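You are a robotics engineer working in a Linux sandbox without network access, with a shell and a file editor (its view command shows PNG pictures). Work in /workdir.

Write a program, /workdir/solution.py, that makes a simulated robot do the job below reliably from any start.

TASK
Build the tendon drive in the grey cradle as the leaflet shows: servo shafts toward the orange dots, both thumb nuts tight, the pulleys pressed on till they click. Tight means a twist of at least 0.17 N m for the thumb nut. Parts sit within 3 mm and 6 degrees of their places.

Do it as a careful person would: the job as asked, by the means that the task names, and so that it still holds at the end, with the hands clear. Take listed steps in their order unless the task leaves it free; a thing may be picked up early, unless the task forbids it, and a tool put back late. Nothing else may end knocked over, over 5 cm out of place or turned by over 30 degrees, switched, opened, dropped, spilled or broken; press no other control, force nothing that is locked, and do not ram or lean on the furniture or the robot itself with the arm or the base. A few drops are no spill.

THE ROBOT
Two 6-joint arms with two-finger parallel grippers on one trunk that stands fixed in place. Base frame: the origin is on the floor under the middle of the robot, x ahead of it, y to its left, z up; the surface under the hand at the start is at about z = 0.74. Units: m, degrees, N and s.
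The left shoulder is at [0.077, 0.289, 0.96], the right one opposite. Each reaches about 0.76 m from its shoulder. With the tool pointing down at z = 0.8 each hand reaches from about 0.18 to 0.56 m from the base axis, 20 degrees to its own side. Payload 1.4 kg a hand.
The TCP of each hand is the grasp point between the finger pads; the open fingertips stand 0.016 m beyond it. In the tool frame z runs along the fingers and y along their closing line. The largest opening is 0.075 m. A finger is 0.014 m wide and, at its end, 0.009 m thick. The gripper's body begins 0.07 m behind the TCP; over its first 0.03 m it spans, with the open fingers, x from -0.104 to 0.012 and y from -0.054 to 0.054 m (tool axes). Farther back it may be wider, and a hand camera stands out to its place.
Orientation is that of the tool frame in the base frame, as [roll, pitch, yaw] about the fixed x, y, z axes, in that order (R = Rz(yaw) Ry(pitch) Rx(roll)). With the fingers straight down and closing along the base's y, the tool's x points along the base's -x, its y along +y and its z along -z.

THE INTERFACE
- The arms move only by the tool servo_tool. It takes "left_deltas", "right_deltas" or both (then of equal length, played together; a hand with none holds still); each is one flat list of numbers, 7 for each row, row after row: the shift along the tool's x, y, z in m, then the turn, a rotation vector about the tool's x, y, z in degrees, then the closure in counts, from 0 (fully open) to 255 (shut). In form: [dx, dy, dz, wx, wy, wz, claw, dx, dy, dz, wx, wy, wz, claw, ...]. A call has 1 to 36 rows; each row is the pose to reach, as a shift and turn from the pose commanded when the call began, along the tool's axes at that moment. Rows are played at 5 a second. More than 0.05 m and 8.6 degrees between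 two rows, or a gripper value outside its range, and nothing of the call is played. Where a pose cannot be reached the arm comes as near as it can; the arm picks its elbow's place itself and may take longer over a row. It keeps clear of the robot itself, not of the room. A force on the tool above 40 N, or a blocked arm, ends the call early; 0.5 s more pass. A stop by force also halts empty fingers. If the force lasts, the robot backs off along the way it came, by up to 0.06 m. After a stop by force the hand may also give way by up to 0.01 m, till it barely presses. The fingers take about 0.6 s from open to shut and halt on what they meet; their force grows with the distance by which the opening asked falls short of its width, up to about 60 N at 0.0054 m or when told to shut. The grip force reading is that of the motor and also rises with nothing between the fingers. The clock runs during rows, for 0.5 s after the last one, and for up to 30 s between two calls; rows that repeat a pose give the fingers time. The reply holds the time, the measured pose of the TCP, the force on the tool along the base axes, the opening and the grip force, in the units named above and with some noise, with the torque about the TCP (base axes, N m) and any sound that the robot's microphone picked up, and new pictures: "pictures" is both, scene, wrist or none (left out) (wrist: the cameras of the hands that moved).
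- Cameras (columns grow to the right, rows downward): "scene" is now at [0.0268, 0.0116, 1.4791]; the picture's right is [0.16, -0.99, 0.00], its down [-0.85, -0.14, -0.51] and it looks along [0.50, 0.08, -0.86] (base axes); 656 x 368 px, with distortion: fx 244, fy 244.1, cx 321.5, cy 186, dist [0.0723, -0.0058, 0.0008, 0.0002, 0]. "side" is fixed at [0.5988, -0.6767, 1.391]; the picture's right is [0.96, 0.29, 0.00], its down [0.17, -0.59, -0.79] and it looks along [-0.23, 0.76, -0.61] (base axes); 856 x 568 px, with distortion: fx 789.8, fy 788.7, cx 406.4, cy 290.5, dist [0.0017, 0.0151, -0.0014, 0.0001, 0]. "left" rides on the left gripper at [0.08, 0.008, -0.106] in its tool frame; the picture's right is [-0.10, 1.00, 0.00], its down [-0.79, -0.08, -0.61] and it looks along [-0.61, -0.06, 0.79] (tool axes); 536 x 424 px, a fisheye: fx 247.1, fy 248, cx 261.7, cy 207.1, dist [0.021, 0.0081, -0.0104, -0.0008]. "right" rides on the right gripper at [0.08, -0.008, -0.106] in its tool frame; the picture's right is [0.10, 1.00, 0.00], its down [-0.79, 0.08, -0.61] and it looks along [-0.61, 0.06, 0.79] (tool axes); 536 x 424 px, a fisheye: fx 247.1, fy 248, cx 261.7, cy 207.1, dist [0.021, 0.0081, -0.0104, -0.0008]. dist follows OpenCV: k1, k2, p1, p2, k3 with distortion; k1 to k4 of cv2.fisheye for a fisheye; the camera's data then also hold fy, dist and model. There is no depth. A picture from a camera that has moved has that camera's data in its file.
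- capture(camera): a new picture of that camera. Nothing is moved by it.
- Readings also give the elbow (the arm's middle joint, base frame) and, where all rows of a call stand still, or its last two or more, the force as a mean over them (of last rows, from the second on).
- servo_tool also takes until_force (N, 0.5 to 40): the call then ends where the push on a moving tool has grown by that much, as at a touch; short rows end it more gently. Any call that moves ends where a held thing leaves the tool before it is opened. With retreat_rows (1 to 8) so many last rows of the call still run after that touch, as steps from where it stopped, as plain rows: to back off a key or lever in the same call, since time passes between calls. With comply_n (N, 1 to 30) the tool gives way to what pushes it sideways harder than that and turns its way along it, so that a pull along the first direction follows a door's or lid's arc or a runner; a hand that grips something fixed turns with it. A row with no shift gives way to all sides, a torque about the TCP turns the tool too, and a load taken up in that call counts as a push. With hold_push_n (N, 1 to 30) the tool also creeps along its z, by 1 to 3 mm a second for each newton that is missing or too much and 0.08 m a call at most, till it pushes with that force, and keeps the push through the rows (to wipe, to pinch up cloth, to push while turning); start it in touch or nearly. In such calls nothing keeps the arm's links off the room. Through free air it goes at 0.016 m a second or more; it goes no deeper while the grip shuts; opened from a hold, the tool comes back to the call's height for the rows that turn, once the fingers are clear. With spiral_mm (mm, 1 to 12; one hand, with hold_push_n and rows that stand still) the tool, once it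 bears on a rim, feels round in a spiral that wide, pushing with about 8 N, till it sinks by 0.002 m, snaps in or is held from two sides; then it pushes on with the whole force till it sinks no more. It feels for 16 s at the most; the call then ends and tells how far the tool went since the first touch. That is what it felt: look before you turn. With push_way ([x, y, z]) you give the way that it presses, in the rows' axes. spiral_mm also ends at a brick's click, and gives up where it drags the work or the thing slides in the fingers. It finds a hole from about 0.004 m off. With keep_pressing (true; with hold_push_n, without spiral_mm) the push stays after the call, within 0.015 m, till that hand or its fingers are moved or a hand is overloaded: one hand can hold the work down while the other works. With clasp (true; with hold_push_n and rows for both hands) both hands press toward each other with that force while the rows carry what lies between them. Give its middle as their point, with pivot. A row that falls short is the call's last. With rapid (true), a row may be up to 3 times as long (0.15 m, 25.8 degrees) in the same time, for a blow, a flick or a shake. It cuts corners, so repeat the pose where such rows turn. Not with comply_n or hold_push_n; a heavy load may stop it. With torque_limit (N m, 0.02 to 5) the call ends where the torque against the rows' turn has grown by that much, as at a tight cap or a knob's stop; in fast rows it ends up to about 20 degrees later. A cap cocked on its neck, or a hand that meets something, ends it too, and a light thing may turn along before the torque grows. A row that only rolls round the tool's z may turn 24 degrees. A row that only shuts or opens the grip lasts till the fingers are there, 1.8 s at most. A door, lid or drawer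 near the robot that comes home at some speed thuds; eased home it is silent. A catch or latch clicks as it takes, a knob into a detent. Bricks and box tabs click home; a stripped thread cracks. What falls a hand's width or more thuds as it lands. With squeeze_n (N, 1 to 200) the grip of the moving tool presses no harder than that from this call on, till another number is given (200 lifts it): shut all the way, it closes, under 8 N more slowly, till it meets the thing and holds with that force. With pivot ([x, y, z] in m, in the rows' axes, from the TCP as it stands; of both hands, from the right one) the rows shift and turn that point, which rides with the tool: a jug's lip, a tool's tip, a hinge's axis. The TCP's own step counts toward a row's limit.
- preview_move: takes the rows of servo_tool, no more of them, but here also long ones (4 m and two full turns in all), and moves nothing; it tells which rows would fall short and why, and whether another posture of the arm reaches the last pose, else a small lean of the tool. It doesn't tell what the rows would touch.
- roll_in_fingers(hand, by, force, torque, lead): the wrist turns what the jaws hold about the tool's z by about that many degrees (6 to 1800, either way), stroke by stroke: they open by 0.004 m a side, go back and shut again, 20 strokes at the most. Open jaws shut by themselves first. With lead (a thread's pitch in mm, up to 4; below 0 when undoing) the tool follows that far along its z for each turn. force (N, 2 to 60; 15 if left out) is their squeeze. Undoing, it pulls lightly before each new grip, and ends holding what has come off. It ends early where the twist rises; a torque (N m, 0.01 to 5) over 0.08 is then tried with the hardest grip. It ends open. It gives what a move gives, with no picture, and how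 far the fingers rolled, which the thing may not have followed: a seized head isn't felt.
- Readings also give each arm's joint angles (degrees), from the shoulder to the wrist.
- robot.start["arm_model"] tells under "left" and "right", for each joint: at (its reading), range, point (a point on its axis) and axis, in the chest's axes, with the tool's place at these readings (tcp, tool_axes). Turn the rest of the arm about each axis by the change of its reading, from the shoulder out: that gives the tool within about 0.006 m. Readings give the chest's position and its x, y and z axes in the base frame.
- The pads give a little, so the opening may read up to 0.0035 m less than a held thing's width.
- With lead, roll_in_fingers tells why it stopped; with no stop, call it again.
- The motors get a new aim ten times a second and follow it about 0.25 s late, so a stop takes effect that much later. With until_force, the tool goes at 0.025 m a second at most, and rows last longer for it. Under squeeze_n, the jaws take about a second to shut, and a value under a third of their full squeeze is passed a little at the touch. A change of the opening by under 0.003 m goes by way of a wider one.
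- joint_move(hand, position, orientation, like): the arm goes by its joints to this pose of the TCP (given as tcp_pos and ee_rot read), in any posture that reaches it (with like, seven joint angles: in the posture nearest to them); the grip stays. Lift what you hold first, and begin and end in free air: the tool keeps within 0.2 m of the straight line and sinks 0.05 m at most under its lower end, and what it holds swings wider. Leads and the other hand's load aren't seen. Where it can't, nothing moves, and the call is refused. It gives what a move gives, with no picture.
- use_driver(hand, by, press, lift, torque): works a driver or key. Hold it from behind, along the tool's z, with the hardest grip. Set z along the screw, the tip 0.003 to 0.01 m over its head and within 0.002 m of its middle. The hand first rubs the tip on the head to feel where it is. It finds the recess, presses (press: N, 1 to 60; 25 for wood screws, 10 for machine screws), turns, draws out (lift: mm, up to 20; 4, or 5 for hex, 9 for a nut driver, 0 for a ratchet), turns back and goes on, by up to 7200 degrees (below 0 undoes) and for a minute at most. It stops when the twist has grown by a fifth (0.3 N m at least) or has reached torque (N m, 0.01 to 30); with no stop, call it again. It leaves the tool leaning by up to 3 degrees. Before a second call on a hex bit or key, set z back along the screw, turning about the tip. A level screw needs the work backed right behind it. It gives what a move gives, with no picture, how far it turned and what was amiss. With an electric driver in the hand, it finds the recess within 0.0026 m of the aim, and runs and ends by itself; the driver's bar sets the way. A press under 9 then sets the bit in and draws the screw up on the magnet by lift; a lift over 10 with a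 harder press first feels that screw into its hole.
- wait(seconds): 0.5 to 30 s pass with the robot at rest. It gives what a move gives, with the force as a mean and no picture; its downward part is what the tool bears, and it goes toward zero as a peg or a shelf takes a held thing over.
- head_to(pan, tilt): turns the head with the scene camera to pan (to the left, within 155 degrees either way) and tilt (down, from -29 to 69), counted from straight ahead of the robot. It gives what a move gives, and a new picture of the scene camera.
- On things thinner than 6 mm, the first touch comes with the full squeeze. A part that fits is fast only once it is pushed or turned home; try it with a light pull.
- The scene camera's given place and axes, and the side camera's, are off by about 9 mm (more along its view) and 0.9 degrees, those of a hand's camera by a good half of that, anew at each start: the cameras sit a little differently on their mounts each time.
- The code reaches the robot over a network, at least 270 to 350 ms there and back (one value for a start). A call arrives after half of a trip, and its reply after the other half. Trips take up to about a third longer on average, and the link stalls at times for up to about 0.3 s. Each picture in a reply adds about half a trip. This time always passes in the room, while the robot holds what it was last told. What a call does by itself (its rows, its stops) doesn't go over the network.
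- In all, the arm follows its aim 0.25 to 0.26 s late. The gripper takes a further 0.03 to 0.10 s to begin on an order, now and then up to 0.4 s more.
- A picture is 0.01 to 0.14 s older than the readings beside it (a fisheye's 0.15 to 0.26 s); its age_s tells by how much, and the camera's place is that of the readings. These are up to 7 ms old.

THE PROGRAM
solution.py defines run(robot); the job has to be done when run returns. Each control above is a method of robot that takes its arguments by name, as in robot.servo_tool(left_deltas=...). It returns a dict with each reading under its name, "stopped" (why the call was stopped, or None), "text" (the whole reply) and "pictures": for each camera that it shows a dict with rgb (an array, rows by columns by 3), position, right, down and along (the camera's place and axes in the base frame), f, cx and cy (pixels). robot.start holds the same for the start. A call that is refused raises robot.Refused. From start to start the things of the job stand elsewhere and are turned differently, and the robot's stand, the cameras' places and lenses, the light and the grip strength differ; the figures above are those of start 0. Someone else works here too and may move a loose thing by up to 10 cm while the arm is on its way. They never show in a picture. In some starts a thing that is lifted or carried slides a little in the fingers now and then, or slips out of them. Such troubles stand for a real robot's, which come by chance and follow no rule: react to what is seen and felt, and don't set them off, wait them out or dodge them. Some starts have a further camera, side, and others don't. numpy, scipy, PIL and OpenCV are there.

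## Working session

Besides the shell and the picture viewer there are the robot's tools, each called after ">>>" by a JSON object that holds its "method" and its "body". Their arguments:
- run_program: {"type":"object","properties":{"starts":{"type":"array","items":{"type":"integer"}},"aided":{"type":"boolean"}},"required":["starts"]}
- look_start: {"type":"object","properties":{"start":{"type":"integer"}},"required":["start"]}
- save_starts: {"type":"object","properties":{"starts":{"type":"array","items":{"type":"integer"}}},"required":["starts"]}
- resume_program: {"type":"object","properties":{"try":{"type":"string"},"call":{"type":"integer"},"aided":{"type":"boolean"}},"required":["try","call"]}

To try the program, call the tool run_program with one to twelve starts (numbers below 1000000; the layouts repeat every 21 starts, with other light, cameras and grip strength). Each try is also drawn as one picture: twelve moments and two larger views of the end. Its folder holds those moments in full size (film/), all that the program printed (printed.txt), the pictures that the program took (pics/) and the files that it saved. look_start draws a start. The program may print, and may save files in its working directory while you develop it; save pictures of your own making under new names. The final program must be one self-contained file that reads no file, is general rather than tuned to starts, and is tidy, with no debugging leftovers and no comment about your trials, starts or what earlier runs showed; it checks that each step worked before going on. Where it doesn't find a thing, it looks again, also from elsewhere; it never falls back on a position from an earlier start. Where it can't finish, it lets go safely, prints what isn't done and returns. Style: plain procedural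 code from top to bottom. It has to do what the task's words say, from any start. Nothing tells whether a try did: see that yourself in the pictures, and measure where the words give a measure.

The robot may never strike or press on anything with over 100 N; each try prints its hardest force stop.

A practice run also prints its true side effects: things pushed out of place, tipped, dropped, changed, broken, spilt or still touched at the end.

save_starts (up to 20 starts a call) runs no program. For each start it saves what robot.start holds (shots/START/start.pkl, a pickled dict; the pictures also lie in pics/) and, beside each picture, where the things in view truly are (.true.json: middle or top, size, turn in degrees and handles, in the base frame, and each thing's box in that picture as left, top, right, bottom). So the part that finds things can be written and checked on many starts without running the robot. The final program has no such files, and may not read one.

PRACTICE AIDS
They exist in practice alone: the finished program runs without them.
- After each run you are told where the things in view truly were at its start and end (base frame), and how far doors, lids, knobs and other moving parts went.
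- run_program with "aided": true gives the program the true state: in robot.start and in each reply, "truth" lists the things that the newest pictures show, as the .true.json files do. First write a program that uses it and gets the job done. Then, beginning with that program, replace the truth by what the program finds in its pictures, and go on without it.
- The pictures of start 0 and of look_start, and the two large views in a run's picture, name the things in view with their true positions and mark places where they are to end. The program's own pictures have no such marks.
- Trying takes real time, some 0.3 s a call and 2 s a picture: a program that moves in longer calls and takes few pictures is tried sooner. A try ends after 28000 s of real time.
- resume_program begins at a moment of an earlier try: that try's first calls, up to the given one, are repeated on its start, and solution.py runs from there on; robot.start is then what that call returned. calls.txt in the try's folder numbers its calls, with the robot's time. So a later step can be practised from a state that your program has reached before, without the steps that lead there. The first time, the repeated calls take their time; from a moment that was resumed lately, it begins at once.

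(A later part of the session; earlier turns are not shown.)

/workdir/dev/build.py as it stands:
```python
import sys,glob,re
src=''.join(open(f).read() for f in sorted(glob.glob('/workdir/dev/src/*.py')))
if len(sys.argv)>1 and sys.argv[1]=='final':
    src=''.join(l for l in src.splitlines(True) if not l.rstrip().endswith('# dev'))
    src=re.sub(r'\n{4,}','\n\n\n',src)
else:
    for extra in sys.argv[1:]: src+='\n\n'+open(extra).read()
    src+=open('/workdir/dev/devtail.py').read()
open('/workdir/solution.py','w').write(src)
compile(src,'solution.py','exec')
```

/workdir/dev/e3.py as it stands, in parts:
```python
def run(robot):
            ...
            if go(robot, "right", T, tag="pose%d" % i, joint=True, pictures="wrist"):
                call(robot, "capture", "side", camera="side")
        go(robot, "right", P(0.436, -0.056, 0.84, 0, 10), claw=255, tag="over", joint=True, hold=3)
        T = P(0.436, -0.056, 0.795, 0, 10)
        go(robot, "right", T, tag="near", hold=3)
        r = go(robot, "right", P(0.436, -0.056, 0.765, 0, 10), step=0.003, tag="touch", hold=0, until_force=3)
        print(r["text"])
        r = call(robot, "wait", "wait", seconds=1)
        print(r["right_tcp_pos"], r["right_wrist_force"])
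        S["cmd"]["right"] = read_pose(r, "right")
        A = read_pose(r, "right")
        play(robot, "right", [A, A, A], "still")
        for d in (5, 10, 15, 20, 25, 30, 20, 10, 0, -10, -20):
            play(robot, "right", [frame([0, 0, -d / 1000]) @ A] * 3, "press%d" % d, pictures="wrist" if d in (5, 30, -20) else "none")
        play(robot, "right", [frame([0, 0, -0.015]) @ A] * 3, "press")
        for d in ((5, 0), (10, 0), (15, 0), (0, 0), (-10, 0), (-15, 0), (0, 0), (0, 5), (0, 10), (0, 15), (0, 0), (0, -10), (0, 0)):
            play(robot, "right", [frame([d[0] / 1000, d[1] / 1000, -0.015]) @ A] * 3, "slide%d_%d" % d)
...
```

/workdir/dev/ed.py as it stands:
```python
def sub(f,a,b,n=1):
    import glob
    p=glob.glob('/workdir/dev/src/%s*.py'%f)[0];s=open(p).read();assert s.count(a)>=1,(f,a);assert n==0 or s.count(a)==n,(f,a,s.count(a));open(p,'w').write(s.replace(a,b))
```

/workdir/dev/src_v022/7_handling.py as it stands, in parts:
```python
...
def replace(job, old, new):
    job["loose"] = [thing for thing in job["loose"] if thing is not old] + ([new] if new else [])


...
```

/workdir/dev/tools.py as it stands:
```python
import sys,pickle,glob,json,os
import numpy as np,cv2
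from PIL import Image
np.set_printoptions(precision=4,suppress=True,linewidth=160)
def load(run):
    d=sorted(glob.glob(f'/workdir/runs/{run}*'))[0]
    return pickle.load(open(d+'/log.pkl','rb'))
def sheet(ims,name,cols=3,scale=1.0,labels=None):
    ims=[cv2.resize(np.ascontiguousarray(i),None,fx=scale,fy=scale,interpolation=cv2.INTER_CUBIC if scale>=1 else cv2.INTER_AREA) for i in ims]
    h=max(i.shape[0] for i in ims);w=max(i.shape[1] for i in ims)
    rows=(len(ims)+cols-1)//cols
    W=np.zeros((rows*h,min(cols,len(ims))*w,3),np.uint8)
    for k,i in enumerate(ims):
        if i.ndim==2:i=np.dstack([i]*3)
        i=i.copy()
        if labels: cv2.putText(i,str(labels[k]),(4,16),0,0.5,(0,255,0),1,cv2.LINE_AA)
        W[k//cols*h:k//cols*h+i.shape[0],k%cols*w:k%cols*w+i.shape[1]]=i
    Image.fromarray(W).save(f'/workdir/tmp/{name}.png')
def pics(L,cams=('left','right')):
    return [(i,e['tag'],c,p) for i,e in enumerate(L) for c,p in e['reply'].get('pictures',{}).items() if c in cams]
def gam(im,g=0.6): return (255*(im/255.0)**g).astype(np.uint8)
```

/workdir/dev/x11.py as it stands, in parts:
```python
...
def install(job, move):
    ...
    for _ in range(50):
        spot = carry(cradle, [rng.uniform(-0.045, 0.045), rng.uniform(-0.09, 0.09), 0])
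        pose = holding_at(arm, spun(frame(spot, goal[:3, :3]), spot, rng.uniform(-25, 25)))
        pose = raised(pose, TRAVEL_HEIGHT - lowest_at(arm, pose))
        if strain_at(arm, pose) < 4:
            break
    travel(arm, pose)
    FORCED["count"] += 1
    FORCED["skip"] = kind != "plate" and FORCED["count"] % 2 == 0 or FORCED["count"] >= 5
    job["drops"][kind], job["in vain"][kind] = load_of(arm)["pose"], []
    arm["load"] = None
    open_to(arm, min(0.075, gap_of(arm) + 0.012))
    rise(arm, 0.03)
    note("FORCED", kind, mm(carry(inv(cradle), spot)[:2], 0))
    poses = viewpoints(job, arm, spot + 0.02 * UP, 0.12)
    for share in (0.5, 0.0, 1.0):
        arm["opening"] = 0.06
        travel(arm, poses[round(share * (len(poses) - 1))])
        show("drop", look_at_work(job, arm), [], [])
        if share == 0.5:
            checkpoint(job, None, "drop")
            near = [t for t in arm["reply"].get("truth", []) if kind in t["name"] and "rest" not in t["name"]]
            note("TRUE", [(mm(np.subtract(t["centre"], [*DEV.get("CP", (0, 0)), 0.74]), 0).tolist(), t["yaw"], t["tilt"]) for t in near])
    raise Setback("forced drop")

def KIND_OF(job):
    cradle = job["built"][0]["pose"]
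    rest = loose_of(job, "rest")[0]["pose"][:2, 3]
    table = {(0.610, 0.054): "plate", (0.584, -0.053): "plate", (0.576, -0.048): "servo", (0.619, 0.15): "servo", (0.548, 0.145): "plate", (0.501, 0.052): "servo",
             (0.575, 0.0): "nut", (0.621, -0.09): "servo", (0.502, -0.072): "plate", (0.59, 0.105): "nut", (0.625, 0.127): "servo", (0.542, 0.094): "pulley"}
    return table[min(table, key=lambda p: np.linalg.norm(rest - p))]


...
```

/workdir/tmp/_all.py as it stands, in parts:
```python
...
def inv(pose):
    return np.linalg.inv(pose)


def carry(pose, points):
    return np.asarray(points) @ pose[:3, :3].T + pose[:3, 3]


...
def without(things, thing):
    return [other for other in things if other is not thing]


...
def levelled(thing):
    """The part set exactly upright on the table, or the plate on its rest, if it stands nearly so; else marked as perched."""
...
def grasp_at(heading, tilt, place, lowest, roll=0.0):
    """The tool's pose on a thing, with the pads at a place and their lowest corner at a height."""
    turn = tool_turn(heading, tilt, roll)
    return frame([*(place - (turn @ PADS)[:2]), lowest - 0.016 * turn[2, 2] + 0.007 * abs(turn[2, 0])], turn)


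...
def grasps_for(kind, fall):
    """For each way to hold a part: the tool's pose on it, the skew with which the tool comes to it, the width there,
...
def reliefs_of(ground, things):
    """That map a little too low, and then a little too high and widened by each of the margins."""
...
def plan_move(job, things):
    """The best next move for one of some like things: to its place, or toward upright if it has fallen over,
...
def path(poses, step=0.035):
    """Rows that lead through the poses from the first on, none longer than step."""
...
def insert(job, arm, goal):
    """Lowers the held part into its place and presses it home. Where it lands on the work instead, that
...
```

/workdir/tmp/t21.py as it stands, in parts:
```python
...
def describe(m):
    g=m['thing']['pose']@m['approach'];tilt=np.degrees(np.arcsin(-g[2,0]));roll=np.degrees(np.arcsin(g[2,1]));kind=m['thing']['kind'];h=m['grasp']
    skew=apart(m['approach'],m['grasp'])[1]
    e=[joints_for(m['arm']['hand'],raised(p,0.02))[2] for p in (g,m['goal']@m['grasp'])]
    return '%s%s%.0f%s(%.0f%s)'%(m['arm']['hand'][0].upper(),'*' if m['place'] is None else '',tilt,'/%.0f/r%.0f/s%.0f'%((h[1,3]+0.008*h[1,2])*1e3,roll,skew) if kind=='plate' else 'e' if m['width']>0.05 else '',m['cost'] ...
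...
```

```bash
cd /workdir; cp -r dev/src dev/src_v032; python3 - <<'EOF'
import sys;sys.path.insert(0,'/workdir/dev')
from ed import sub
sub('4','''    grasps, reliefs = grasps_for(kind, fall), reliefs_of(job["ground"], job["built"] + job["loose"])
''','''    standing = without(job["loose"], things[0]) if things[0].get("perched") else job["loose"]
    grasps, reliefs = grasps_for(kind, fall), reliefs_of(job["ground"], job["built"] + standing)
''')
sub('8','''    move = plan_move(job, [thing for thing in things if any(thing["fall"])][:1] or things)
''','''    move = plan_move(job, [thing for thing in things if any(thing["fall"]) or thing.get("perched")][:1] or things)
''')
sub('4','''                 abs(tilt - 10) / 20, False) for turn, width in ways for heading in (0, 180) for tilt in np.arange(-32, 59, 3)]
''','''                 abs(tilt - 10) / 20, False) for turn, width in ways for heading in (0, 180) for tilt in np.arange(-32, 59, 3)]
        rows += [(inv(lie) @ grasp_at(heading, tilt, carry(lie, [-0.009, 0, 0.0192])[:2], 0.004), 0, 0.036, 0.048, 5, False)
                 for heading in (0, 180) for tilt in range(-20, 21, 10) if fall[0]]
''')
sub('4','''        levels = [(-0.004, 0), (0.0001, 0)] + [(-0.005 - abs(roll) / 12e3, roll) for roll in (-12, -8, -4, 4, 8, 12)]
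        rows = [(grasp_at(90 * end, tilt, (0, along / 1e3), lowest, roll), 0, 0.0468, 0.06,
                 tilt ** 2 / 500 + abs(along) / 10 + abs(roll) / 2 + (lowest > 0) + 10 * (abs(along) == 90), tilt <= 40 and abs(along) <= 40)
                for end in (-1, 1) for tilt in range(-20, 51, 10) for along in (*range(-40, 41, 10), -84 * end, -90, 90) for lowest, roll in levels]
''','''        levels = [(-0.004, 0, 0), (0.0001, 0, 1), (-0.002, -12, 30), (-0.002, 12, 30)]
        levels += [(-0.005 - abs(roll) / 12e3, roll, abs(roll) / 2) for roll in (-12, -8, -4, 4, 8, 12)]
        rows = [(grasp_at(90 * end, tilt, (0, along / 1e3), lowest, roll), 0, 0.0468, 0.06,
                 cost + tilt ** 2 / 500 + abs(along) / 10 + 10 * (abs(along) == 90), tilt <= 40 and abs(along) <= 40 and cost < 30)
                for end in (-1, 1) for tilt in range(-20, 51, 10) for along in (*range(-40, 41, 10), -84 * end, -90, 90) for lowest, roll, cost in levels]
''')
EOF
export OMP_NUM_THREADS=1 OPENBLAS_NUM_THREADS=1
cat > tmp/t65.py <<'EOF'
import sys;sys.path.insert(0,'/workdir/dev');sys.path.insert(0,'/workdir/tmp')
from lib import *
from t21 import describe
for r,n,job,p in pickle.load(open('/tmp/found%s.pkl'%sys.argv[1],'rb')):
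    t0=time.time();p['perched']=levelled(p).get('perched')
    print(r,n,p['kind'],p['fall'],round(np.degrees(np.arccos(p['pose'][2,2]))),p['perched'],describe(plan_move(job,[p])),'%.0fs'%(time.time()-t0),flush=True)
EOF
(timeout 550 python3 tmp/t65.py 0 > tmp/o0.txt 2>&1 &) ; timeout 550 python3 tmp/t65.py 1 > tmp/o1.txt 2>&1; sleep 20; cat tmp/o0.txt tmp/o1.txt
```

```text
032_start129 451 plate (0, 0, 0) 9 True L*0/84/r9/s0(1019) 30s
032_start131 173 plate (0, 0, 0) 15 True R*33/84/r-2/s0(33) 42s
032_start137 43 servo (-90, 0, 0) 92 True L*12e(1008) 4s
032_start139 38 servo (90, 0, 0) 92 True L*21(13) 6s
032_start139 121 servo (-90, 0, 0) 74 True L*-48e(inf b14) 5s
032_start126 159 plate (0, 0, 0) 10 True R*10/-84/r2/s0(33) 37s
032_start126 317 plate (0, 0, 0) 32 True R*-19/-20/r-20/s0(1030) 30s
032_start131 268 plate (0, 0, 0) 24 True L*-0/0/r12/s0(1028) 44s
032_start131 330 plate (0, 0, 0) 0 True R10/-20/r0/s0(6) 1s
```

```bash
cd /workdir; python3 - <<'EOF'
s=open('dev/x11.py').read()
s=s.replace('for share in (0.5, 0.0, 1.0):','for share in (0.5,):').replace('(0.584, -0.053): "plate"','(0.584, -0.053): "plate"')
s=s.replace('FORCED["count"] >= 5','FORCED["count"] >= 3')
open('dev/x11.py','w').write(s)
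EOF
for s in 126 129 131 133 135 136 137 139 141 142 145 146; do echo -n "$s L$((s%21)) "; grep -m1 FORCED runs/032_start$s/notes.txt; grep -m1 survey runs/032_start$s/notes.txt | grep -o "('re'[^)]*)"; done
```

```text
126 L0 159 423s FORCED plate [-31. -70.]
('re', 607.0, 53.0, 0)
129 L3 222 576s FORCED plate [-1. 52.]
('re', 591.0, -50.0, 0)
131 L5 173 411s FORCED plate [ 31. -41.]
('re', 594.0, -36.0, 0)
133 L7 ('re', 563.0, 72.0, 0)
135 L9 37 119s FORCED servo [-41. -30.]
('re', 617.0, 147.0, 0)
136 L10 133 342s FORCED plate [ 21. -79.]
('re', 553.0, 132.0, 0)
137 L11 43 129s FORCED servo [-13. -77.]
('re', 628.0, 130.0, 0)
139 L13 38 124s FORCED servo [ 8. 80.]
('re', 498.0, 46.0, 0)
141 L15 185 468s FORCED nut [25. 27.]
('re', 583.0, -9.0, 0)
142 L16 38 120s FORCED servo [-21.  49.]
('re', 616.0, -102.0, 0)
145 L19 125 310s FORCED plate [  8. -54.]
('re', 498.0, -74.0, 0)
146 L20 187 455s FORCED nut [ -5. -80.]
('re', 581.0, 116.0, 0)
```

```bash
cd /workdir; python3 - <<'EOF'
import pickle
L=pickle.load(open('runs/031_start87/log.pkl','rb'))
p=L[0]['reply']['right_tcp_pos'];print(p)
s=open('dev/x11.py').read()
s=s.replace('''def KIND_OF(job):
''','''def KIND_OF(job):
    if np.linalg.norm(np.subtract(job["robot"].start["right_tcp_pos"], %r)[:2]) < 0.0015:
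        return None
'''%list(p))
open('dev/x11.py','w').write(s)
EOF
python3 dev/build.py dev/x11.py
```

```text
[0.2973, -0.1526, 0.9796]
```

>>> {"method": "run_program", "body": {"starts": [87,126,131,133,135,136,137,139,141,142,145,146], "aided": true}}

```text
start 87: the program ran to its end; ended at 1403 s after 642 calls; force stops 0; side effects: none; picture: runs/033_start87/film.png
truly, at the start (base frame, m): servo middle [0.388, -0.043, 0.765], turned 63.0 degrees; servo middle [0.469, 0.207, 0.765], turned 120.0 degrees; servo middle [0.393, 0.048, 0.765], turned 85.0 degrees; clamp plate middle [0.584, -0.053, 0.756], turned -103.0 degrees; thumb nut middle [0.676, -0.105, 0.746], turned -77.0 degrees; thumb nut middle [0.695, -0.004, 0.746], turned -34.0 degrees; tendon pulley middle [0.468, -0.169, 0.747], turned 13.0 degrees; tendon pulley middle [0.702, -0.167, 0.747], turned 69.0 degrees; tendon pulley middle [0.569, 0.125, 0.747], turned 1.0 degrees; plate rest middle [0.584, -0.053, 0.747], turned -103.0 degrees
truly, at the end (base frame, m): servo middle [0.486, -0.038, 0.771], turned -90.0 degrees; servo middle [0.486, 0.038, 0.771], turned -90.0 degrees; servo middle [0.486, 0.0, 0.771], turned 90.0 degrees; clamp plate middle [0.486, 0.001, 0.785], turned -90.0 degrees; thumb nut middle [0.486, 0.085, 0.794], turned -50.0 degrees; thumb nut middle [0.486, -0.085, 0.794], turned 3.0 degrees; tendon pulley middle [0.475, 0.0, 0.797], turned -133.0 degrees; tendon pulley middle [0.702, -0.167, 0.747], turned 69.0 degrees; tendon pulley middle [0.569, 0.125, 0.747], turned 1.0 degrees
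the pulley does not sit in its place
the pulley does not sit in its place
Not done: 3 x pulley
calls 642 sim 1403.2 real 2452 cpu 284

start 126: the program ran to its end; ended at 1147 s after 413 calls; force stops 0; side effects: none; picture: runs/033_start126/film.png
truly, at the start (base frame, m): servo middle [0.375, 0.267, 0.765], turned 27.0 degrees; servo middle [0.517, -0.002, 0.765], turned -150.0 degrees; servo middle [0.344, -0.042, 0.765], turned -167.0 degrees; clamp plate middle [0.61, 0.054, 0.756], turned -95.0 degrees; thumb nut middle [0.416, -0.233, 0.746], turned -107.0 degrees; thumb nut middle [0.383, -0.167, 0.746], turned -78.0 degrees; tendon pulley middle [0.487, -0.118, 0.747], turned 179.0 degrees; tendon pulley middle [0.591, -0.109, 0.747], turned -72.0 degrees; tendon pulley middle [0.664, -0.086, 0.747], turned -58.0 degrees; plate rest middle [0.61, 0.054, 0.747], turned -95.0 degrees
truly, at the end (base frame, m): servo middle [0.436, -0.038, 0.771], turned -90.0 degrees; servo middle [0.436, 0.038, 0.771], turned -90.0 degrees; servo middle [0.436, 0.0, 0.771], turned 90.0 degrees; clamp plate middle [0.436, -0.001, 0.785], turned 90.0 degrees; thumb nut middle [0.416, -0.233, 0.746], turned -107.0 degrees; thumb nut middle [0.383, -0.167, 0.746], turned -78.0 degrees; tendon pulley middle [0.483, -0.119, 0.747], turned 177.0 degrees; tendon pulley middle [0.591, -0.109, 0.747], turned -72.0 degrees; tendon pulley middle [0.664, -0.086, 0.747], turned -58.0 degrees; plate rest middle [0.61, 0.054, 0.747], turned -95.0 degrees; leaflet middle [0.818, 0.103, 0.873], turned -93.0 degrees
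forced drop
forced drop
forced drop
the fingers missed the plate
Not done: 2 x nut, 3 x pulley
calls 413 sim 1147.0 real 2161 cpu 405

start 131: the program ran to its end; ended at 994 s after 337 calls; force stops 0; side effects: none; picture: runs/033_start131/film.png
truly, at the start (base frame, m): servo middle [0.457, 0.302, 0.765], turned 28.0 degrees; servo middle [0.536, 0.24, 0.765], turned 73.0 degrees; servo middle [0.496, 0.152, 0.765], turned 101.0 degrees; clamp plate middle [0.576, -0.049, 0.756], turned -57.0 degrees; thumb nut middle [0.362, -0.018, 0.746], turned 147.0 degrees; thumb nut middle [0.382, -0.171, 0.746], turned -100.0 degrees; tendon pulley middle [0.336, 0.093, 0.747], turned 36.0 degrees; tendon pulley middle [0.514, -0.185, 0.747], turned 33.0 degrees; tendon pulley middle [0.605, -0.221, 0.747], turned 69.0 degrees; plate rest middle [0.576, -0.049, 0.747], turned -57.0 degrees
truly, at the end (base frame, m): servo middle [0.436, 0.038, 0.771], turned -90.0 degrees; servo middle [0.436, -0.038, 0.771], turned -90.0 degrees; servo middle [0.436, 0.0, 0.771], turned 90.0 degrees; clamp plate middle [0.383, -0.07, 0.758], turned -96.0 degrees; thumb nut middle [0.358, -0.017, 0.746], turned 148.0 degrees; thumb nut middle [0.381, -0.171, 0.746], turned -100.0 degrees; tendon pulley middle [0.336, 0.093, 0.747], turned 36.0 degrees; tendon pulley middle [0.514, -0.185, 0.747], turned 33.0 degrees; tendon pulley middle [0.605, -0.221, 0.747], turned 69.0 degrees
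forced drop
forced drop
forced drop
the plate is out of the hands' reach
the plate is out of the hands' reach
Not done: 1 x plate, 2 x nut, 3 x pulley
calls 337 sim 994.2 real 2107 cpu 500

start 133: the program ran to its end; ended at 2627 s after 1109 calls; force stops 0; side effects: wh pulley1 on the floor; picture: runs/033_start133/film.png
truly, at the start (base frame, m): servo middle [0.332, -0.008, 0.765], turned -157.0 degrees; servo middle [0.502, 0.229, 0.765], turned 70.0 degrees; servo middle [0.637, 0.238, 0.765], turned -57.0 degrees; clamp plate middle [0.542, 0.094, 0.756], turned -72.0 degrees; thumb nut middle [0.558, -0.039, 0.746], turned 88.0 degrees; thumb nut middle [0.662, -0.011, 0.746], turned -4.0 degrees; tendon pulley middle [0.61, -0.222, 0.747], turned 61.0 degrees; tendon pulley middle [0.457, -0.239, 0.747], turned 163.0 degrees; tendon pulley middle [0.455, -0.152, 0.747], turned 171.0 degrees; folded orange t-shirt middle [0.466, -0.537, 0.792], turned -90.0 degrees; folded orange t-shirt middle [0.467, -0.542, 0.771], turned -89.0 degrees; folded orange t-shirt middle [0.466, -0.536, 0.75], turned -91.0 degrees; plate rest middle [0.542, 0.094, 0.747], turned -72.0 degrees
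truly, at the end (base frame, m): servo middle [0.436, 0.0, 0.771], turned 90.0 degrees; servo middle [0.436, -0.037, 0.771], turned -90.0 degrees; servo middle [0.436, 0.039, 0.771], turned -90.0 degrees; clamp plate middle [0.436, 0.0, 0.785], turned -90.0 degrees; thumb nut middle [0.436, -0.085, 0.794], turned 42.0 degrees; thumb nut middle [0.436, 0.085, 0.794], turned -131.0 degrees; tendon pulley middle [0.426, 0.0, 0.796], turned -142.0 degrees; tendon pulley middle [0.747, -1.016, 0.014], turned 47.0 degrees; tendon pulley middle [0.446, -0.037, 0.796], turned -13.0 degrees
forced drop
forced drop
forced drop
the pulley does not go in
no pulley was found
no pulley was found
Not done: 1 x pulley
calls 1109 sim 2626.4 real 3740 cpu 395

start 135: the program ran to its end; ended at 819 s after 233 calls; force stops 0; side effects: none; picture: runs/033_start135/film.png
truly, at the start (base frame, m): servo middle [0.686, 0.289, 0.765], turned 113.0 degrees; servo middle [0.435, 0.229, 0.765], turned -120.0 degrees; servo middle [0.443, 0.343, 0.765], turned -39.0 degrees; clamp plate middle [0.619, 0.15, 0.756], turned -93.0 degrees; thumb nut middle [0.442, -0.204, 0.746], turned -34.0 degrees; thumb nut middle [0.505, -0.099, 0.746], turned 146.0 degrees; tendon pulley middle [0.44, -0.149, 0.747], turned -59.0 degrees; tendon pulley middle [0.407, 0.098, 0.747], turned -95.0 degrees; tendon pulley middle [0.718, 0.069, 0.747], turned -173.0 degrees; plate rest middle [0.619, 0.15, 0.747], turned -93.0 degrees
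truly, at the end (base frame, m): servo middle [0.583, 0.081, 0.75], turned 23.0 degrees; servo middle [0.486, 0.088, 0.771], turned -89.0 degrees; servo middle [0.628, 0.037, 0.75], turned -103.0 degrees; clamp plate middle [0.647, 0.165, 0.756], turned -63.0 degrees; thumb nut middle [0.442, -0.204, 0.746], turned -34.0 degrees; thumb nut middle [0.505, -0.099, 0.746], turned 146.0 degrees; tendon pulley middle [0.44, -0.149, 0.747], turned -59.0 degrees; tendon pulley middle [0.407, 0.098, 0.747], turned -95.0 degrees; tendon pulley middle [0.718, 0.069, 0.747], turned -173.0 degrees
forced drop
forced drop
the left arm did not get there: stopped in row 8 (left hand): the held thing left the tool; the commanded pose is now the measured one
the servo has slipped out of the fingers
forced drop
the servo is not where it was
the servo is not where it was
Not done: 2 x servo, 1 x plate, 2 x nut, 3 x pulley
calls 233 sim 818.9 real 1834 cpu 380

start 136: the program ran to its end; ended at 267 s after 102 calls; force stops 0; side effects: none; picture: runs/033_start136/film.png
truly, at the start (base frame, m): servo middle [0.46, 0.329, 0.765], turned -139.0 degrees; servo middle [0.357, 0.152, 0.765], turned -27.0 degrees; servo middle [0.309, 0.193, 0.765], turned 177.0 degrees; clamp plate middle [0.548, 0.145, 0.756], turned -105.0 degrees; thumb nut middle [0.502, -0.007, 0.746], turned 112.0 degrees; thumb nut middle [0.385, -0.078, 0.746], turned -138.0 degrees; tendon pulley middle [0.406, -0.135, 0.747], turned 80.0 degrees; tendon pulley middle [0.374, 0.245, 0.747], turned -167.0 degrees; tendon pulley middle [0.342, 0.032, 0.747], turned 4.0 degrees; folded orange t-shirt middle [0.466, -0.387, 0.792], turned -90.0 degrees; folded orange t-shirt middle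 [0.466, -0.392, 0.771], turned -89.0 degrees; folded orange t-shirt middle [0.466, -0.387, 0.75], turned -91.0 degrees; plate rest middle [0.548, 0.145, 0.747], turned -105.0 degrees
truly, at the end (base frame, m): servo middle [0.436, 0.188, 0.771], turned -90.0 degrees; servo middle [0.357, 0.152, 0.765], turned -27.0 degrees; servo middle [0.436, 0.15, 0.771], turned 90.0 degrees; clamp plate middle [0.548, 0.145, 0.756], turned -105.0 degrees; thumb nut middle [0.502, -0.007, 0.746], turned 112.0 degrees; thumb nut middle [0.385, -0.078, 0.746], turned -138.0 degrees; tendon pulley middle [0.406, -0.135, 0.747], turned 80.0 degrees; tendon pulley middle [0.374, 0.245, 0.747], turned -167.0 degrees; tendon pulley middle [0.342, 0.032, 0.747], turned 4.0 degrees; folded orange t-shirt middle [0.466, -0.387, 0.792], turned -90.0 degrees; folded orange t-shirt middle [0.466, -0.392, 0.771], turned -89.0 degrees; folded orange t-shirt middle [0.466, -0.387, 0.75], turned -91.0 degrees
the servo is not where it was
the servo is not where it was
Not done: 1 x servo, 1 x plate, 2 x nut, 3 x pulley
calls 102 sim 267.1 real 513 cpu 80

start 137: the program ran to its end; ended at 1097 s after 398 calls; force stops 0; side effects: wh pulley0 on the floor; picture: runs/033_start137/film.png
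truly, at the start (base frame, m): servo middle [0.763, 0.372, 0.765], turned -54.0 degrees; servo middle [0.458, 0.41, 0.765], turned 86.0 degrees; servo middle [0.665, 0.336, 0.765], turned -126.0 degrees; clamp plate middle [0.625, 0.127, 0.756], turned -83.0 degrees; thumb nut middle [0.406, 0.247, 0.746], turned -172.0 degrees; thumb nut middle [0.553, 0.113, 0.746], turned 86.0 degrees; tendon pulley middle [0.379, 0.115, 0.747], turned 112.0 degrees; tendon pulley middle [0.521, 0.302, 0.747], turned 124.0 degrees; tendon pulley middle [0.488, -0.048, 0.747], turned -75.0 degrees; plate rest middle [0.625, 0.127, 0.747], turned -83.0 degrees
truly, at the end (base frame, m): servo middle [0.486, 0.188, 0.771], turned -90.0 degrees; servo middle [0.486, 0.112, 0.771], turned -90.0 degrees; servo middle [0.486, 0.15, 0.771], turned 90.0 degrees; clamp plate middle [0.625, 0.127, 0.756], turned -83.0 degrees; thumb nut middle [0.406, 0.247, 0.746], turned -172.0 degrees; thumb nut middle [0.577, 0.094, 0.746], turned 86.0 degrees; tendon pulley middle [0.598, 0.11, 0.007], turned 96.0 degrees; tendon pulley middle [0.521, 0.302, 0.747], turned 124.0 degrees; tendon pulley middle [0.488, -0.048, 0.747], turned -75.0 degrees; plate rest middle [0.625, 0.127, 0.747], turned -83.0 degrees; leaflet middle [0.862, 0.065, 0.873], turned -93.0 degrees; folded orange t-shirt middle [0.516, -0.387, 0.792], turned -90.0 degrees
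forced drop
forced drop
forced drop
forced drop
Not done: 1 x plate, 2 x nut, 3 x pulley
calls 398 sim 1096.6 real 2033 cpu 351

start 139: the program ran to its end; ended at 1898 s after 556 calls; force stops 0; side effects: wh servo2 is still touched; picture: runs/033_start139/film.png
truly, at the start (base frame, m): servo middle [0.572, 0.128, 0.765], turned 153.0 degrees; servo middle [0.492, 0.204, 0.765], turned -37.0 degrees; servo middle [0.29, 0.012, 0.765], turned 103.0 degrees; clamp plate middle [0.501, 0.052, 0.756], turned -88.0 degrees; thumb nut middle [0.286, -0.176, 0.746], turned -29.0 degrees; thumb nut middle [0.335, -0.148, 0.746], turned -166.0 degrees; tendon pulley middle [0.415, -0.208, 0.747], turned -69.0 degrees; tendon pulley middle [0.325, 0.179, 0.747], turned 150.0 degrees; tendon pulley middle [0.369, -0.099, 0.747], turned -3.0 degrees; plate rest middle [0.501, 0.052, 0.747], turned -88.0 degrees; folded orange t-shirt middle [0.416, -0.487, 0.792], turned -90.0 degrees; folded orange t-shirt middle [0.416, -0.492, 0.771], turned -89.0 degrees; folded orange t-shirt middle [0.416, -0.487, 0.75], turned -91.0 degrees
truly, at the end (base frame, m): servo middle [0.573, 0.128, 0.765], turned 155.0 degrees; servo middle [0.386, 0.05, 0.771], turned 90.0 degrees; servo middle [0.058, -0.077, 0.165], turned 121.0 degrees; clamp plate middle [0.525, 0.054, 0.756], turned -97.0 degrees; thumb nut middle [0.286, -0.176, 0.746], turned -29.0 degrees; thumb nut middle [0.335, -0.148, 0.746], turned -166.0 degrees; tendon pulley middle [0.415, -0.208, 0.747], turned -69.0 degrees; tendon pulley middle [0.325, 0.179, 0.747], turned 150.0 degrees; tendon pulley middle [0.369, -0.099, 0.747], turned -3.0 degrees; folded orange t-shirt middle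 [0.416, -0.487, 0.792], turned -90.0 degrees; folded orange t-shirt middle [0.416, -0.492, 0.771], turned -89.0 degrees
forced drop
forced drop
the servo does not go in
the servo is out of the hands' reach
the servo is not where it was
the servo is out of the hands' reach
Not done: 2 x servo, 1 x plate, 2 x nut, 3 x pulley
calls 556 sim 1898.3 real 3410 cpu 754

start 141: the program ran to its end; ended at 1155 s after 506 calls; force stops 0; side effects: none; picture: runs/033_start141/film.png
truly, at the start (base frame, m): servo middle [0.333, 0.161, 0.765], turned -169.0 degrees; servo middle [0.508, 0.256, 0.765], turned 58.0 degrees; servo middle [0.35, 0.312, 0.765], turned -156.0 degrees; clamp plate middle [0.575, 0.0, 0.756], turned -89.0 degrees; thumb nut middle [0.52, 0.153, 0.746], turned -7.0 degrees; thumb nut middle [0.441, 0.197, 0.746], turned 149.0 degrees; tendon pulley middle [0.364, -0.111, 0.747], turned -64.0 degrees; tendon pulley middle [0.402, -0.252, 0.747], turned -78.0 degrees; tendon pulley middle [0.48, -0.119, 0.747], turned -133.0 degrees; plate rest middle [0.575, 0.0, 0.747], turned -89.0 degrees
truly, at the end (base frame, m): servo middle [0.436, 0.088, 0.771], turned -90.0 degrees; servo middle [0.436, 0.05, 0.771], turned 90.0 degrees; servo middle [0.436, 0.012, 0.771], turned -90.0 degrees; clamp plate middle [0.435, 0.051, 0.785], turned -90.0 degrees; thumb nut middle [0.436, -0.035, 0.794], turned -71.0 degrees; thumb nut middle [0.436, 0.135, 0.794], turned 124.0 degrees; tendon pulley middle [0.364, -0.111, 0.747], turned -64.0 degrees; tendon pulley middle [0.402, -0.252, 0.747], turned -78.0 degrees; tendon pulley middle [0.48, -0.119, 0.747], turned -133.0 degrees; plate rest middle [0.575, 0.0, 0.747],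 turned -89.0 degrees; leaflet middle [0.785, 0.15, 0.873], turned -93.0 degrees; folded orange t-shirt middle [0.466, -0.487, 0.792], turned -90.0 degrees
forced drop
forced drop
forced drop
Not done: 3 x pulley
calls 506 sim 1155.0 real 1967 cpu 224

start 142: the program ran to its end; ended at 1494 s after 382 calls; force stops 0; side effects: wh servo1 on the floor; wh servo2 on the floor; picture: runs/033_start142/film.png
truly, at the start (base frame, m): servo middle [0.487, 0.162, 0.765], turned 69.0 degrees; servo middle [0.662, 0.173, 0.765], turned -173.0 degrees; servo middle [0.555, 0.225, 0.765], turned -12.0 degrees; clamp plate middle [0.62, -0.091, 0.756], turned -90.0 degrees; thumb nut middle [0.697, -0.008, 0.746], turned 20.0 degrees; thumb nut middle [0.405, -0.101, 0.746], turned 53.0 degrees; tendon pulley middle [0.516, -0.313, 0.747], turned -51.0 degrees; tendon pulley middle [0.395, -0.198, 0.747], turned 40.0 degrees; tendon pulley middle [0.387, 0.002, 0.747], turned 172.0 degrees
truly, at the end (base frame, m): servo middle [0.486, 0.0, 0.771], turned 90.0 degrees; servo middle [0.3, 0.021, 0.01], turned 20.0 degrees; servo middle [0.417, 0.0, 0.01], turned -135.0 degrees; clamp plate middle [0.62, -0.091, 0.756], turned -90.0 degrees; thumb nut middle [0.697, -0.008, 0.746], turned 20.0 degrees; thumb nut middle [0.405, -0.101, 0.746], turned 53.0 degrees; tendon pulley middle [0.516, -0.313, 0.747], turned -51.0 degrees; tendon pulley middle [0.395, -0.198, 0.747], turned 40.0 degrees; tendon pulley middle [0.406, 0.0, 0.747], turned 168.0 degrees
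forced drop
forced drop
forced drop
no servo was found
no servo was found
Not done: 2 x servo, 1 x plate, 2 x nut, 3 x pulley
calls 382 sim 1494.1 real 2691 cpu 687

start 145: the program ran to its end; ended at 780 s after 274 calls; force stops 0; side effects: none; picture: runs/033_start145/film.png
truly, at the start (base frame, m): servo middle [0.507, 0.191, 0.765], turned 44.0 degrees; servo middle [0.338, 0.239, 0.765], turned -28.0 degrees; servo middle [0.484, 0.259, 0.765], turned -110.0 degrees; clamp plate middle [0.502, -0.072, 0.756], turned -88.0 degrees; thumb nut middle [0.336, -0.089, 0.746], turned 32.0 degrees; thumb nut middle [0.49, 0.111, 0.746], turned -60.0 degrees; tendon pulley middle [0.308, 0.169, 0.747], turned 9.0 degrees; tendon pulley middle [0.403, -0.145, 0.747], turned -13.0 degrees; tendon pulley middle [0.276, 0.044, 0.747], turned 111.0 degrees; folded orange t-shirt middle [0.416, -0.487, 0.792], turned -90.0 degrees; folded orange t-shirt middle [0.417, -0.492, 0.771], turned -89.0 degrees; folded orange t-shirt middle [0.416, -0.486, 0.75], turned -91.0 degrees; plate rest middle [0.502, -0.072, 0.747], turned -88.0 degrees
truly, at the end (base frame, m): servo middle [0.386, 0.05, 0.771], turned 90.0 degrees; servo middle [0.386, 0.088, 0.771], turned -90.0 degrees; servo middle [0.386, 0.012, 0.771], turned -90.0 degrees; clamp plate middle [0.327, 0.048, 0.746], turned 90.0 degrees; thumb nut middle [0.336, -0.09, 0.746], turned 32.0 degrees; thumb nut middle [0.49, 0.111, 0.746], turned -60.0 degrees; tendon pulley middle [0.308, 0.169, 0.747], turned 9.0 degrees; tendon pulley middle [0.403, -0.145, 0.747], turned -13.0 degrees; tendon pulley middle [0.24, 0.055, 0.747], turned 62.0 degrees; folded orange t-shirt middle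 [0.416, -0.487, 0.792], turned -90.0 degrees; folded orange t-shirt middle [0.417, -0.492, 0.771], turned -89.0 degrees
forced drop
forced drop
forced drop
the hand stopped short of the table
the right arm did not get there: stopped in row 1 (right hand): the held thing left the tool; the commanded pose is now the measured one
the plate has slipped out of the fingers
Not done: 1 x plate, 2 x nut, 3 x pulley
calls 274 sim 779.4 real 1678 cpu 298

start 146: the program ran to its end; ended at 783 s after 301 calls; force stops 0; side effects: wh nut1 on the floor; picture: runs/033_start146/film.png
truly, at the start (base frame, m): servo middle [0.595, 0.304, 0.765], turned -9.0 degrees; servo middle [0.443, 0.345, 0.765], turned 63.0 degrees; servo middle [0.478, 0.275, 0.765], turned 41.0 degrees; clamp plate middle [0.59, 0.105, 0.756], turned -77.0 degrees; thumb nut middle [0.61, -0.126, 0.746], turned -169.0 degrees; thumb nut middle [0.556, -0.155, 0.746], turned -131.0 degrees; tendon pulley middle [0.342, 0.046, 0.747], turned 35.0 degrees; tendon pulley middle [0.388, -0.051, 0.747], turned 15.0 degrees; tendon pulley middle [0.332, 0.187, 0.747], turned -92.0 degrees; plate rest middle [0.59, 0.105, 0.747], turned -77.0 degrees
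truly, at the end (base frame, m): servo middle [0.436, 0.062, 0.771], turned -90.0 degrees; servo middle [0.436, 0.101, 0.771], turned 90.0 degrees; servo middle [0.436, 0.138, 0.771], turned -90.0 degrees; clamp plate middle [0.436, 0.101, 0.785], turned -90.0 degrees; thumb nut middle [0.61, -0.126, 0.746], turned -169.0 degrees; thumb nut middle [0.372, 0.531, 0.012], turned 3.0 degrees; tendon pulley middle [0.342, 0.046, 0.747], turned 35.0 degrees; tendon pulley middle [0.388, -0.051, 0.747], turned 15.0 degrees; tendon pulley middle [0.332, 0.187, 0.747], turned -92.0 degrees; folded orange t-shirt middle [0.466, -0.437, 0.792], turned -90.0 degrees; folded orange t-shirt middle [0.467, -0.442, 0.771], turned -89.0 degrees
the left arm did not get there: stopped in row 8 (left hand): the held thing left the tool; the commanded pose is now the measured one
forced drop
forced drop
the fingers missed the nut
the nut is not where it was
Not done: 2 x nut, 3 x pulley
calls 301 sim 782.5 real 1552 cpu 246
```

```bash
cd /workdir; grep -n "" runs/033_start87/notes.txt | awk -F: '$1>0' | sed -n '/CHECKPOINT pulley/,$p' | cut -d: -f2- | cut -c1-200 | head -90
```

```text
549 1209s CHECKPOINT pulley
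552 1216s survey [('re', 589.0, -48.0, 0), ('pu', 573.0, 132.0, 0.81), ('pu', 719.0, -164.0, 0.72), ('pu', 478.0, -171.0, 0.72)]
552 1216s MOVE pulley [ 478. -171.] 0 right tilt 0 width 28.1 -> 1 [480.   2.] 151 cost 2.9
554 1223s     lies [0.97] -0.43
554 1223s   inspect 0.97 [-5.7  4.4 -0. ] 0 (0, 0, 0)
554 1223s MOVE pulley [ 472. -167.] 0 right tilt -0 width 28.1 -> 1 [480.   2.] 151 cost 2.9
556 1228s   sight 0.94 [ 0.5 -0.6  0. ] ERR [-2.8 -0.5  0. ] true [ -18. -169.    0.] tilt 0
558 1230s     settled 2 [-1.1 -0.8 -1.2] 0.44
560 1234s     table -1.2 [0.8, -0.1, 3.2]
562 1236s   sight 0.61 0.62 [ 0.2  1.1 -0. ] [ 0.1  0.7 -0.1] ERR [-2.4 -0.3 -0.1] true [ -18. -169.    0.] tilt 0
563 1238s     settled 1 [ 1.  -0.  -0.1] 0.25
564 1239s   gripped 26.7 28.1 28.5 [ 0.4 -0.5 -1.2]
565 1241s CHECKPOINT held
568 1251s     work 0.97 [-0.2 -1.  -1.1] [ 0.  -0.1 -0.1]
568 1251s     load [0.68, 0.53, 0.77, 0.11] [ 0.9  0.1 -1.6] [-0.1  0.   0. ] gap 26.7 ERR [-0.6 -0.3 -1.3] true [-11.  -1.  79.] tilt 1
570 1254s     work 0.94 [ 0.  -0.4 -0.1] [ 0.1  0.1 -0.1]
570 1254s     load [0.81, 0.38, 0.78, 0.54] [-0.1  0.  -0.2] [-0.1  0.1 -0. ] gap 26.7 ERR [ 0.9 -0.4  0.2] true [-10.   0.  63.] tilt 0
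574 1260s     settled 4 [3.6 1.3 0.9] 0.88
574 1260s     lined [ 3.8  1.4 10.9] [-0.7  0.4 -0.3] F [-4.6, -2.9, -0.1] 
576 1263s     landed [2.6 2.  6.5] [-0.6  0.1  0.1] F [2.3, 1.1, 4.1] 
577 1267s     pressed [0.6 1.5 2.9] [-0.3  0.2  0.1] F [1.1, 0.8, 18.1] 
579 1271s     work 0.93 [0.1 0.8 0.3] [0.  0.  0.2]
579 1271s     load [0.75, 0.13] [ 0.8 -0.1  0. ] [-0.  -0.1  0. ] gap 26.7 ERR [-0.2 -0.7 -0.2] true [-8.  4. 55.] tilt 1
579 1271s     stuck [1.8 3.4 5.8] [-0.5  0.2  0.2] F [0.1, 0.4, 2.4] 
582 1276s     settled 2 [ 0.2 -0.4 -0.2] 0.19
582 1276s     lined [-0.7 -1.6  9.8] [ 0.  -0.  -0.2] F [3.1, 1.7, -0.9] 
584 1280s     landed [-2.6 -1.7  5.4] [ 0.3 -0.2  0. ] F [-12.6, -9.8, 2.1] 
585 1284s     pressed [-3.6 -2.9  1.4] [ 0.9 -0.1 -0.1] F [-1.5, -0.2, 17.4] 
587 1288s     work 0.9 [-0.4  0.4  0.1] [ 0.  0. -0.]
587 1288s     load [0.68, 0.43] [-0.   0.1  0. ] [-0.1  0.1  0. ] gap 26.7 ERR [ 0.2 -0.5  0.2] true [-13.  -1.  55.] tilt 3
587 1288s     stuck [-2.7 -1.6  6.2] [ 0.2  0.2 -0. ] F [-2.5, -1.0, 1.7] 
592 1295s     settled 4 [-1.  -1.6 -3. ] 0.52
592 1295s     lined [-0.1 -1.5  7. ] [ 0.4  0.  -0.3] F [3.1, 3.1, -0.3] 
594 1298s     landed [-1.  -0.4  1. ] [ 0.7 -0.4 -0.1] F [-2.2, -2.3, 1.4] 
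595 1302s     pressed [-2.9 -0.6 -2.3] [ 0.5 -0.5 -0.1] F [0.3, -0.2, 17.7] 
596 1305s     hard [-5.6 -3.6 -5.6] [ 1.3 -0.9 -0. ] F [-2.7, -1.7, 25.8] 
598 1311s     work 0.9 [-0.1  0.2 -0.2] [0.1 0.  0. ]
598 1311s     load [0.47, 0.86] [ 0.6  0.1 -6. ] [-0.1  0.8  0. ] gap 26.7 ERR [-0.2 -0.4 -1.6] true [-11.   0.  50.] tilt 2
598 1311s     stuck [-1.2 -0.5 -0.6] [ 0.5  0.3 -0. ] F [1.7, 2.1, 0.7] 
602 1317s     work 0.91 [-0.8  0.8 -0.3] [-0.  0.  0.]
602 1317s   check [0.93, 0.9, 0.49] [-0.7 -0.5  0.3] [-0.4 -0.2 -0. ] ERR [ 0.  0. -1.] true [-10.   0.  50.] tilt 0
602 1317s SETBACK the pulley does not sit in its place
608 1333s CHECKPOINT pulley
611 1343s     work 0.94 [-0.4 -0.6 -0.7] [ 0.1 -0.  -0.1]
611 1343s   check [0.93, 0.92, 0.6] [-0.6 -0.4  0.2] [-0.5  0.4 -0. ] ERR [ 0.  0. -1.] true [-10.   0.  50.] tilt 0
616 1351s     settled 4 [ 0.5 -0.2 -0.6] 0.1
617 1352s   gripped 27.2 28.1 30.3 [ 0.4  0.1 -1.9]
620 1356s     work 0.95 [-1.4  0.6 -1.2] [ 0.1 -0.1  0.2]
620 1356s     load [0.82, 0.72, 0.77, 0.1] [0.  0.1 0.6] [-0.1  0.   0. ] gap 27.1 ERR [-0.  -0.2 -0.4] true [-12.  -1.  81.] tilt 0
622 1360s     work 0.95 [-0.  -0.2  0.2] [ 0.   0.1 -0. ]
622 1360s     load [0.8, 0.81, 0.77, 0.21] [0.1 0.  0.4] [-0.1  0.   0. ] gap 27.1 ERR [-0.3 -0.5 -0.9] true [-10.  -1.  65.] tilt 0
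626 1365s     settled 4 [1.7 2.  4. ] 0.7
626 1365s     lined [ 1.9  2.1 14. ] [-0.6  0.2 -0.3] F [2.6, 2.3, 0.1] 
628 1369s     landed [0.5 0.8 5.5] [-0.2  0.1  0.1] F [-1.4, -0.3, 2.5] 
629 1373s     pressed [-3.6 -1.4 -2.9] [ 0.5 -0.6 -0.1] F [-6.7, -3.8, 16.3] 
630 1376s     hard [-6.4 -2.5 -6.2] [ 1.3 -0.7  0.1] F [-2.9, -1.6, 25.9] 
632 1381s     work 0.92 [0.9 0.2 0.1] [ 0.1  0.  -0. ]
632 1381s     load [0.26, 0.62] [ 1.   0.1 -6. ] [ 0.  -0.5  0. ] gap 27.1 ERR [-1.2  0.7 -1.8] true [-10.  -1.  51.] tilt 8
632 1381s     stuck [-1.3 -0.4  0.2] [ 0.3 -0.7  0.1] F [-3.2, -2.0, 0.7] 
636 1388s     work 0.97 [-0.1 -1.  -0.7] [-0.1 -0.1 -0.2]
636 1388s   check [0.89, 0.86, 0.52] [-0.8 -0.3  0.3] [-0.4  0.6 -0. ] ERR [ 1.  0. -1.] true [-11.   0.  50.] tilt 0
636 1388s SETBACK the pulley does not sit in its place
```

```bash
cd /workdir; tail -32 runs/033_start136/notes.txt | cut -c1-260
```

```text
57 155s MOVE servo [467. 320.] -51 left tilt -0 width 19.6 -> 2 [439. 176.] -1 cost 5.7
59 166s     lies [0.79] False
59 166s   inspect 0.79 [ 0.9 -2.1  0. ] 0 (0, 0, 0)
59 166s MOVE servo [468. 318.] -51 left tilt -0 width 19.6 -> 2 [439. 176.] -1 cost 5.7
61 171s   sight 0.8 [-0.3 -1.7 -0. ] ERR [ 1.2  0.6 -0. ] true [ 24. 179.   0.] tilt 0
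62 173s     settled 1 [-1.6  0.5 -0.3] 0.3
64 175s   sight 0.73 0.76 [ 0.2 -0.2  0.1] [-0.1  0.1  0.7] ERR [1.1 0.8 0.7] true [ 24. 179.   0.] tilt 0
67 180s     settled 3 [-0.7  0.3 -0.4] 0.27
68 181s   gripped 18.9 19.6 26.4 [-1.7 -0.4 -0.8]
69 183s CHECKPOINT held
71 188s     work 0.83 [ 0.1  0.4 -0.5] [0.1 0.  0.1]
71 188s     load [0.5, 0.35, 0.51, 0.31, 0.24, 0.18] [-0.   0.  -0.2] [ 0.   0.2 -0.1] gap 18.8 ERR [-0.1  0.3  0.1] true [-1. 39. 48.] tilt 0
73 191s     work 0.84 [-0.3  0.3  0.4] [0.  0.  0.1]
73 191s     load [0.38, 0.17, 0.4, 0.27, 0.11, 0.12] [-0.   0.  -0.1] [ 0.   0.5 -0.1] gap 18.8 ERR [-0.6 -0.   1.1] true [-1. 39. 30.] tilt 0
77 198s     settled 4 [0.3 0.2 0.2] 0.19
77 198s     lined [ 0.3  0.3 22.2] [0.1 0.  0.2] F [-0.9, -0.3, -1.6] 
79 201s     landed [-1.3  1.1 11.6] [ 0.4  0.2 -0.1] F [-4.4, 1.6, 0.6] 
80 203s     pressed [-0.2  1.3  0.4] [ 0.3  0.  -0. ] F [1.1, -0.9, 4.7] 
84 208s     work 0.76 [ 0.  -0.8 -0.2] [-0.  -0.1 -0. ]
84 208s   check [0.62, 0.35, 0.27] [-0.2 -0.3 -0.1] [-0.1 -0.3  1.7] ERR [0. 0. 0.] true [ 0. 38.  6.] tilt 0
84 208s CHECKPOINT servo
87 216s survey [('pl', 553.0, 132.0, 0.99), ('re', 553.0, 132.0, 0), ('se', 357.0, 142.0, 0.82), ('pu', 404.0, -151.0, 0.88), ('pu', 340.0, 21.0, 0.76), ('pu', 376.0, 236.0, 0.66), ('nu', 502.0, -22.0, 1.0), ('nu', 381.0, -92.0, 0.98)]
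87 216s MOVE servo [357. 142.] 64 left tilt -0 width 19.6 -> 0 [438. 100.] -1 cost 5.8
89 227s     lies [0.52, 0.28, 0.47, 0.19, 0.24, 0.36] False
89 227s   inspect 0.52 [ 2.  -1.1 -0. ] 2 (0, 0, 0)
89 227s SETBACK the servo is not where it was
94 242s CHECKPOINT servo
95 243s survey [('pl', 553.0, 132.0, 0.99), ('re', 553.0, 132.0, 0), ('se', 357.0, 142.0, 0.82), ('pu', 405.0, -151.0, 0.87), ('pu', 340.0, 21.0, 0.69), ('pu', 376.0, 236.0, 0.66), ('nu', 502.0, -22.0, 1.0), ('nu', 381.0, -92.0, 0.98)]
95 243s MOVE servo [357. 142.] 64 left tilt -0 width 19.6 -> 0 [438. 100.] -1 cost 5.8
97 251s     lies [0.54, 0.24, 0.42, 0.22, 0.24, 0.39] False
97 251s   inspect 0.54 [ 2.1 -0.9  0. ] 3 (0, 0, 0)
97 251s SETBACK the servo is not where it was
```

```bash
cd /workdir; cat dev/sv.py; ls runs/033_start136/ | grep v0 | tail -8; ls runs/033_start87 | grep -E "v(59|60|63)"; python3 - <<'EOF'
import cv2,numpy as np
a=cv2.imread('/workdir/runs/033_start136/v089_inspect.jpg')
b=cv2.imread('/workdir/runs/033_start87/v632_load.jpg')
c=cv2.imread('/workdir/runs/033_start87/v598_load.jpg')
cv2.imwrite('/workdir/tmp/a.png',np.hstack([a[200:700,300:800],b[300:800,250:800],c[300:800,250:800]]))
EOF
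```

```text
import sys;sys.path.insert(0,'/workdir/dev')
from tools import *
os.system("rm -f /workdir/tmp/a.png")
# sv.py run crop(x,y,w,h or -) scale cols names...
run,crop,scale,cols=sys.argv[1:5];ims=[];lab=[]
for n in sys.argv[5:]:
    r=run
    if ':' in n: r,n=n.split(':')
    f=sorted(glob.glob(f'/workdir/runs/{r}/v{n}*.jpg')+glob.glob(f'/workdir/runs/{r}/{n}*.png'))[0];im=np.array(Image.open(f).convert('RGB'))
    if crop!='-': x,y,w,h=map(int,crop.split(','));im=im[y:y+h,x:x+w]
    ims.append(im);lab.append(os.path.basename(f))
sheet(ims,'a',int(cols),float(scale),lab)
v071_load.jpg
v073_load.jpg
v084_check.jpg
v087_survey.jpg
v089_inspect.jpg
v092_setback.jpg
v095_survey.jpg
v097_inspect.jpg
v598_load.jpg
v602_check.jpg
v605_setback.jpg
v632_load.jpg
v636_check.jpg
v639_setback.jpg
```

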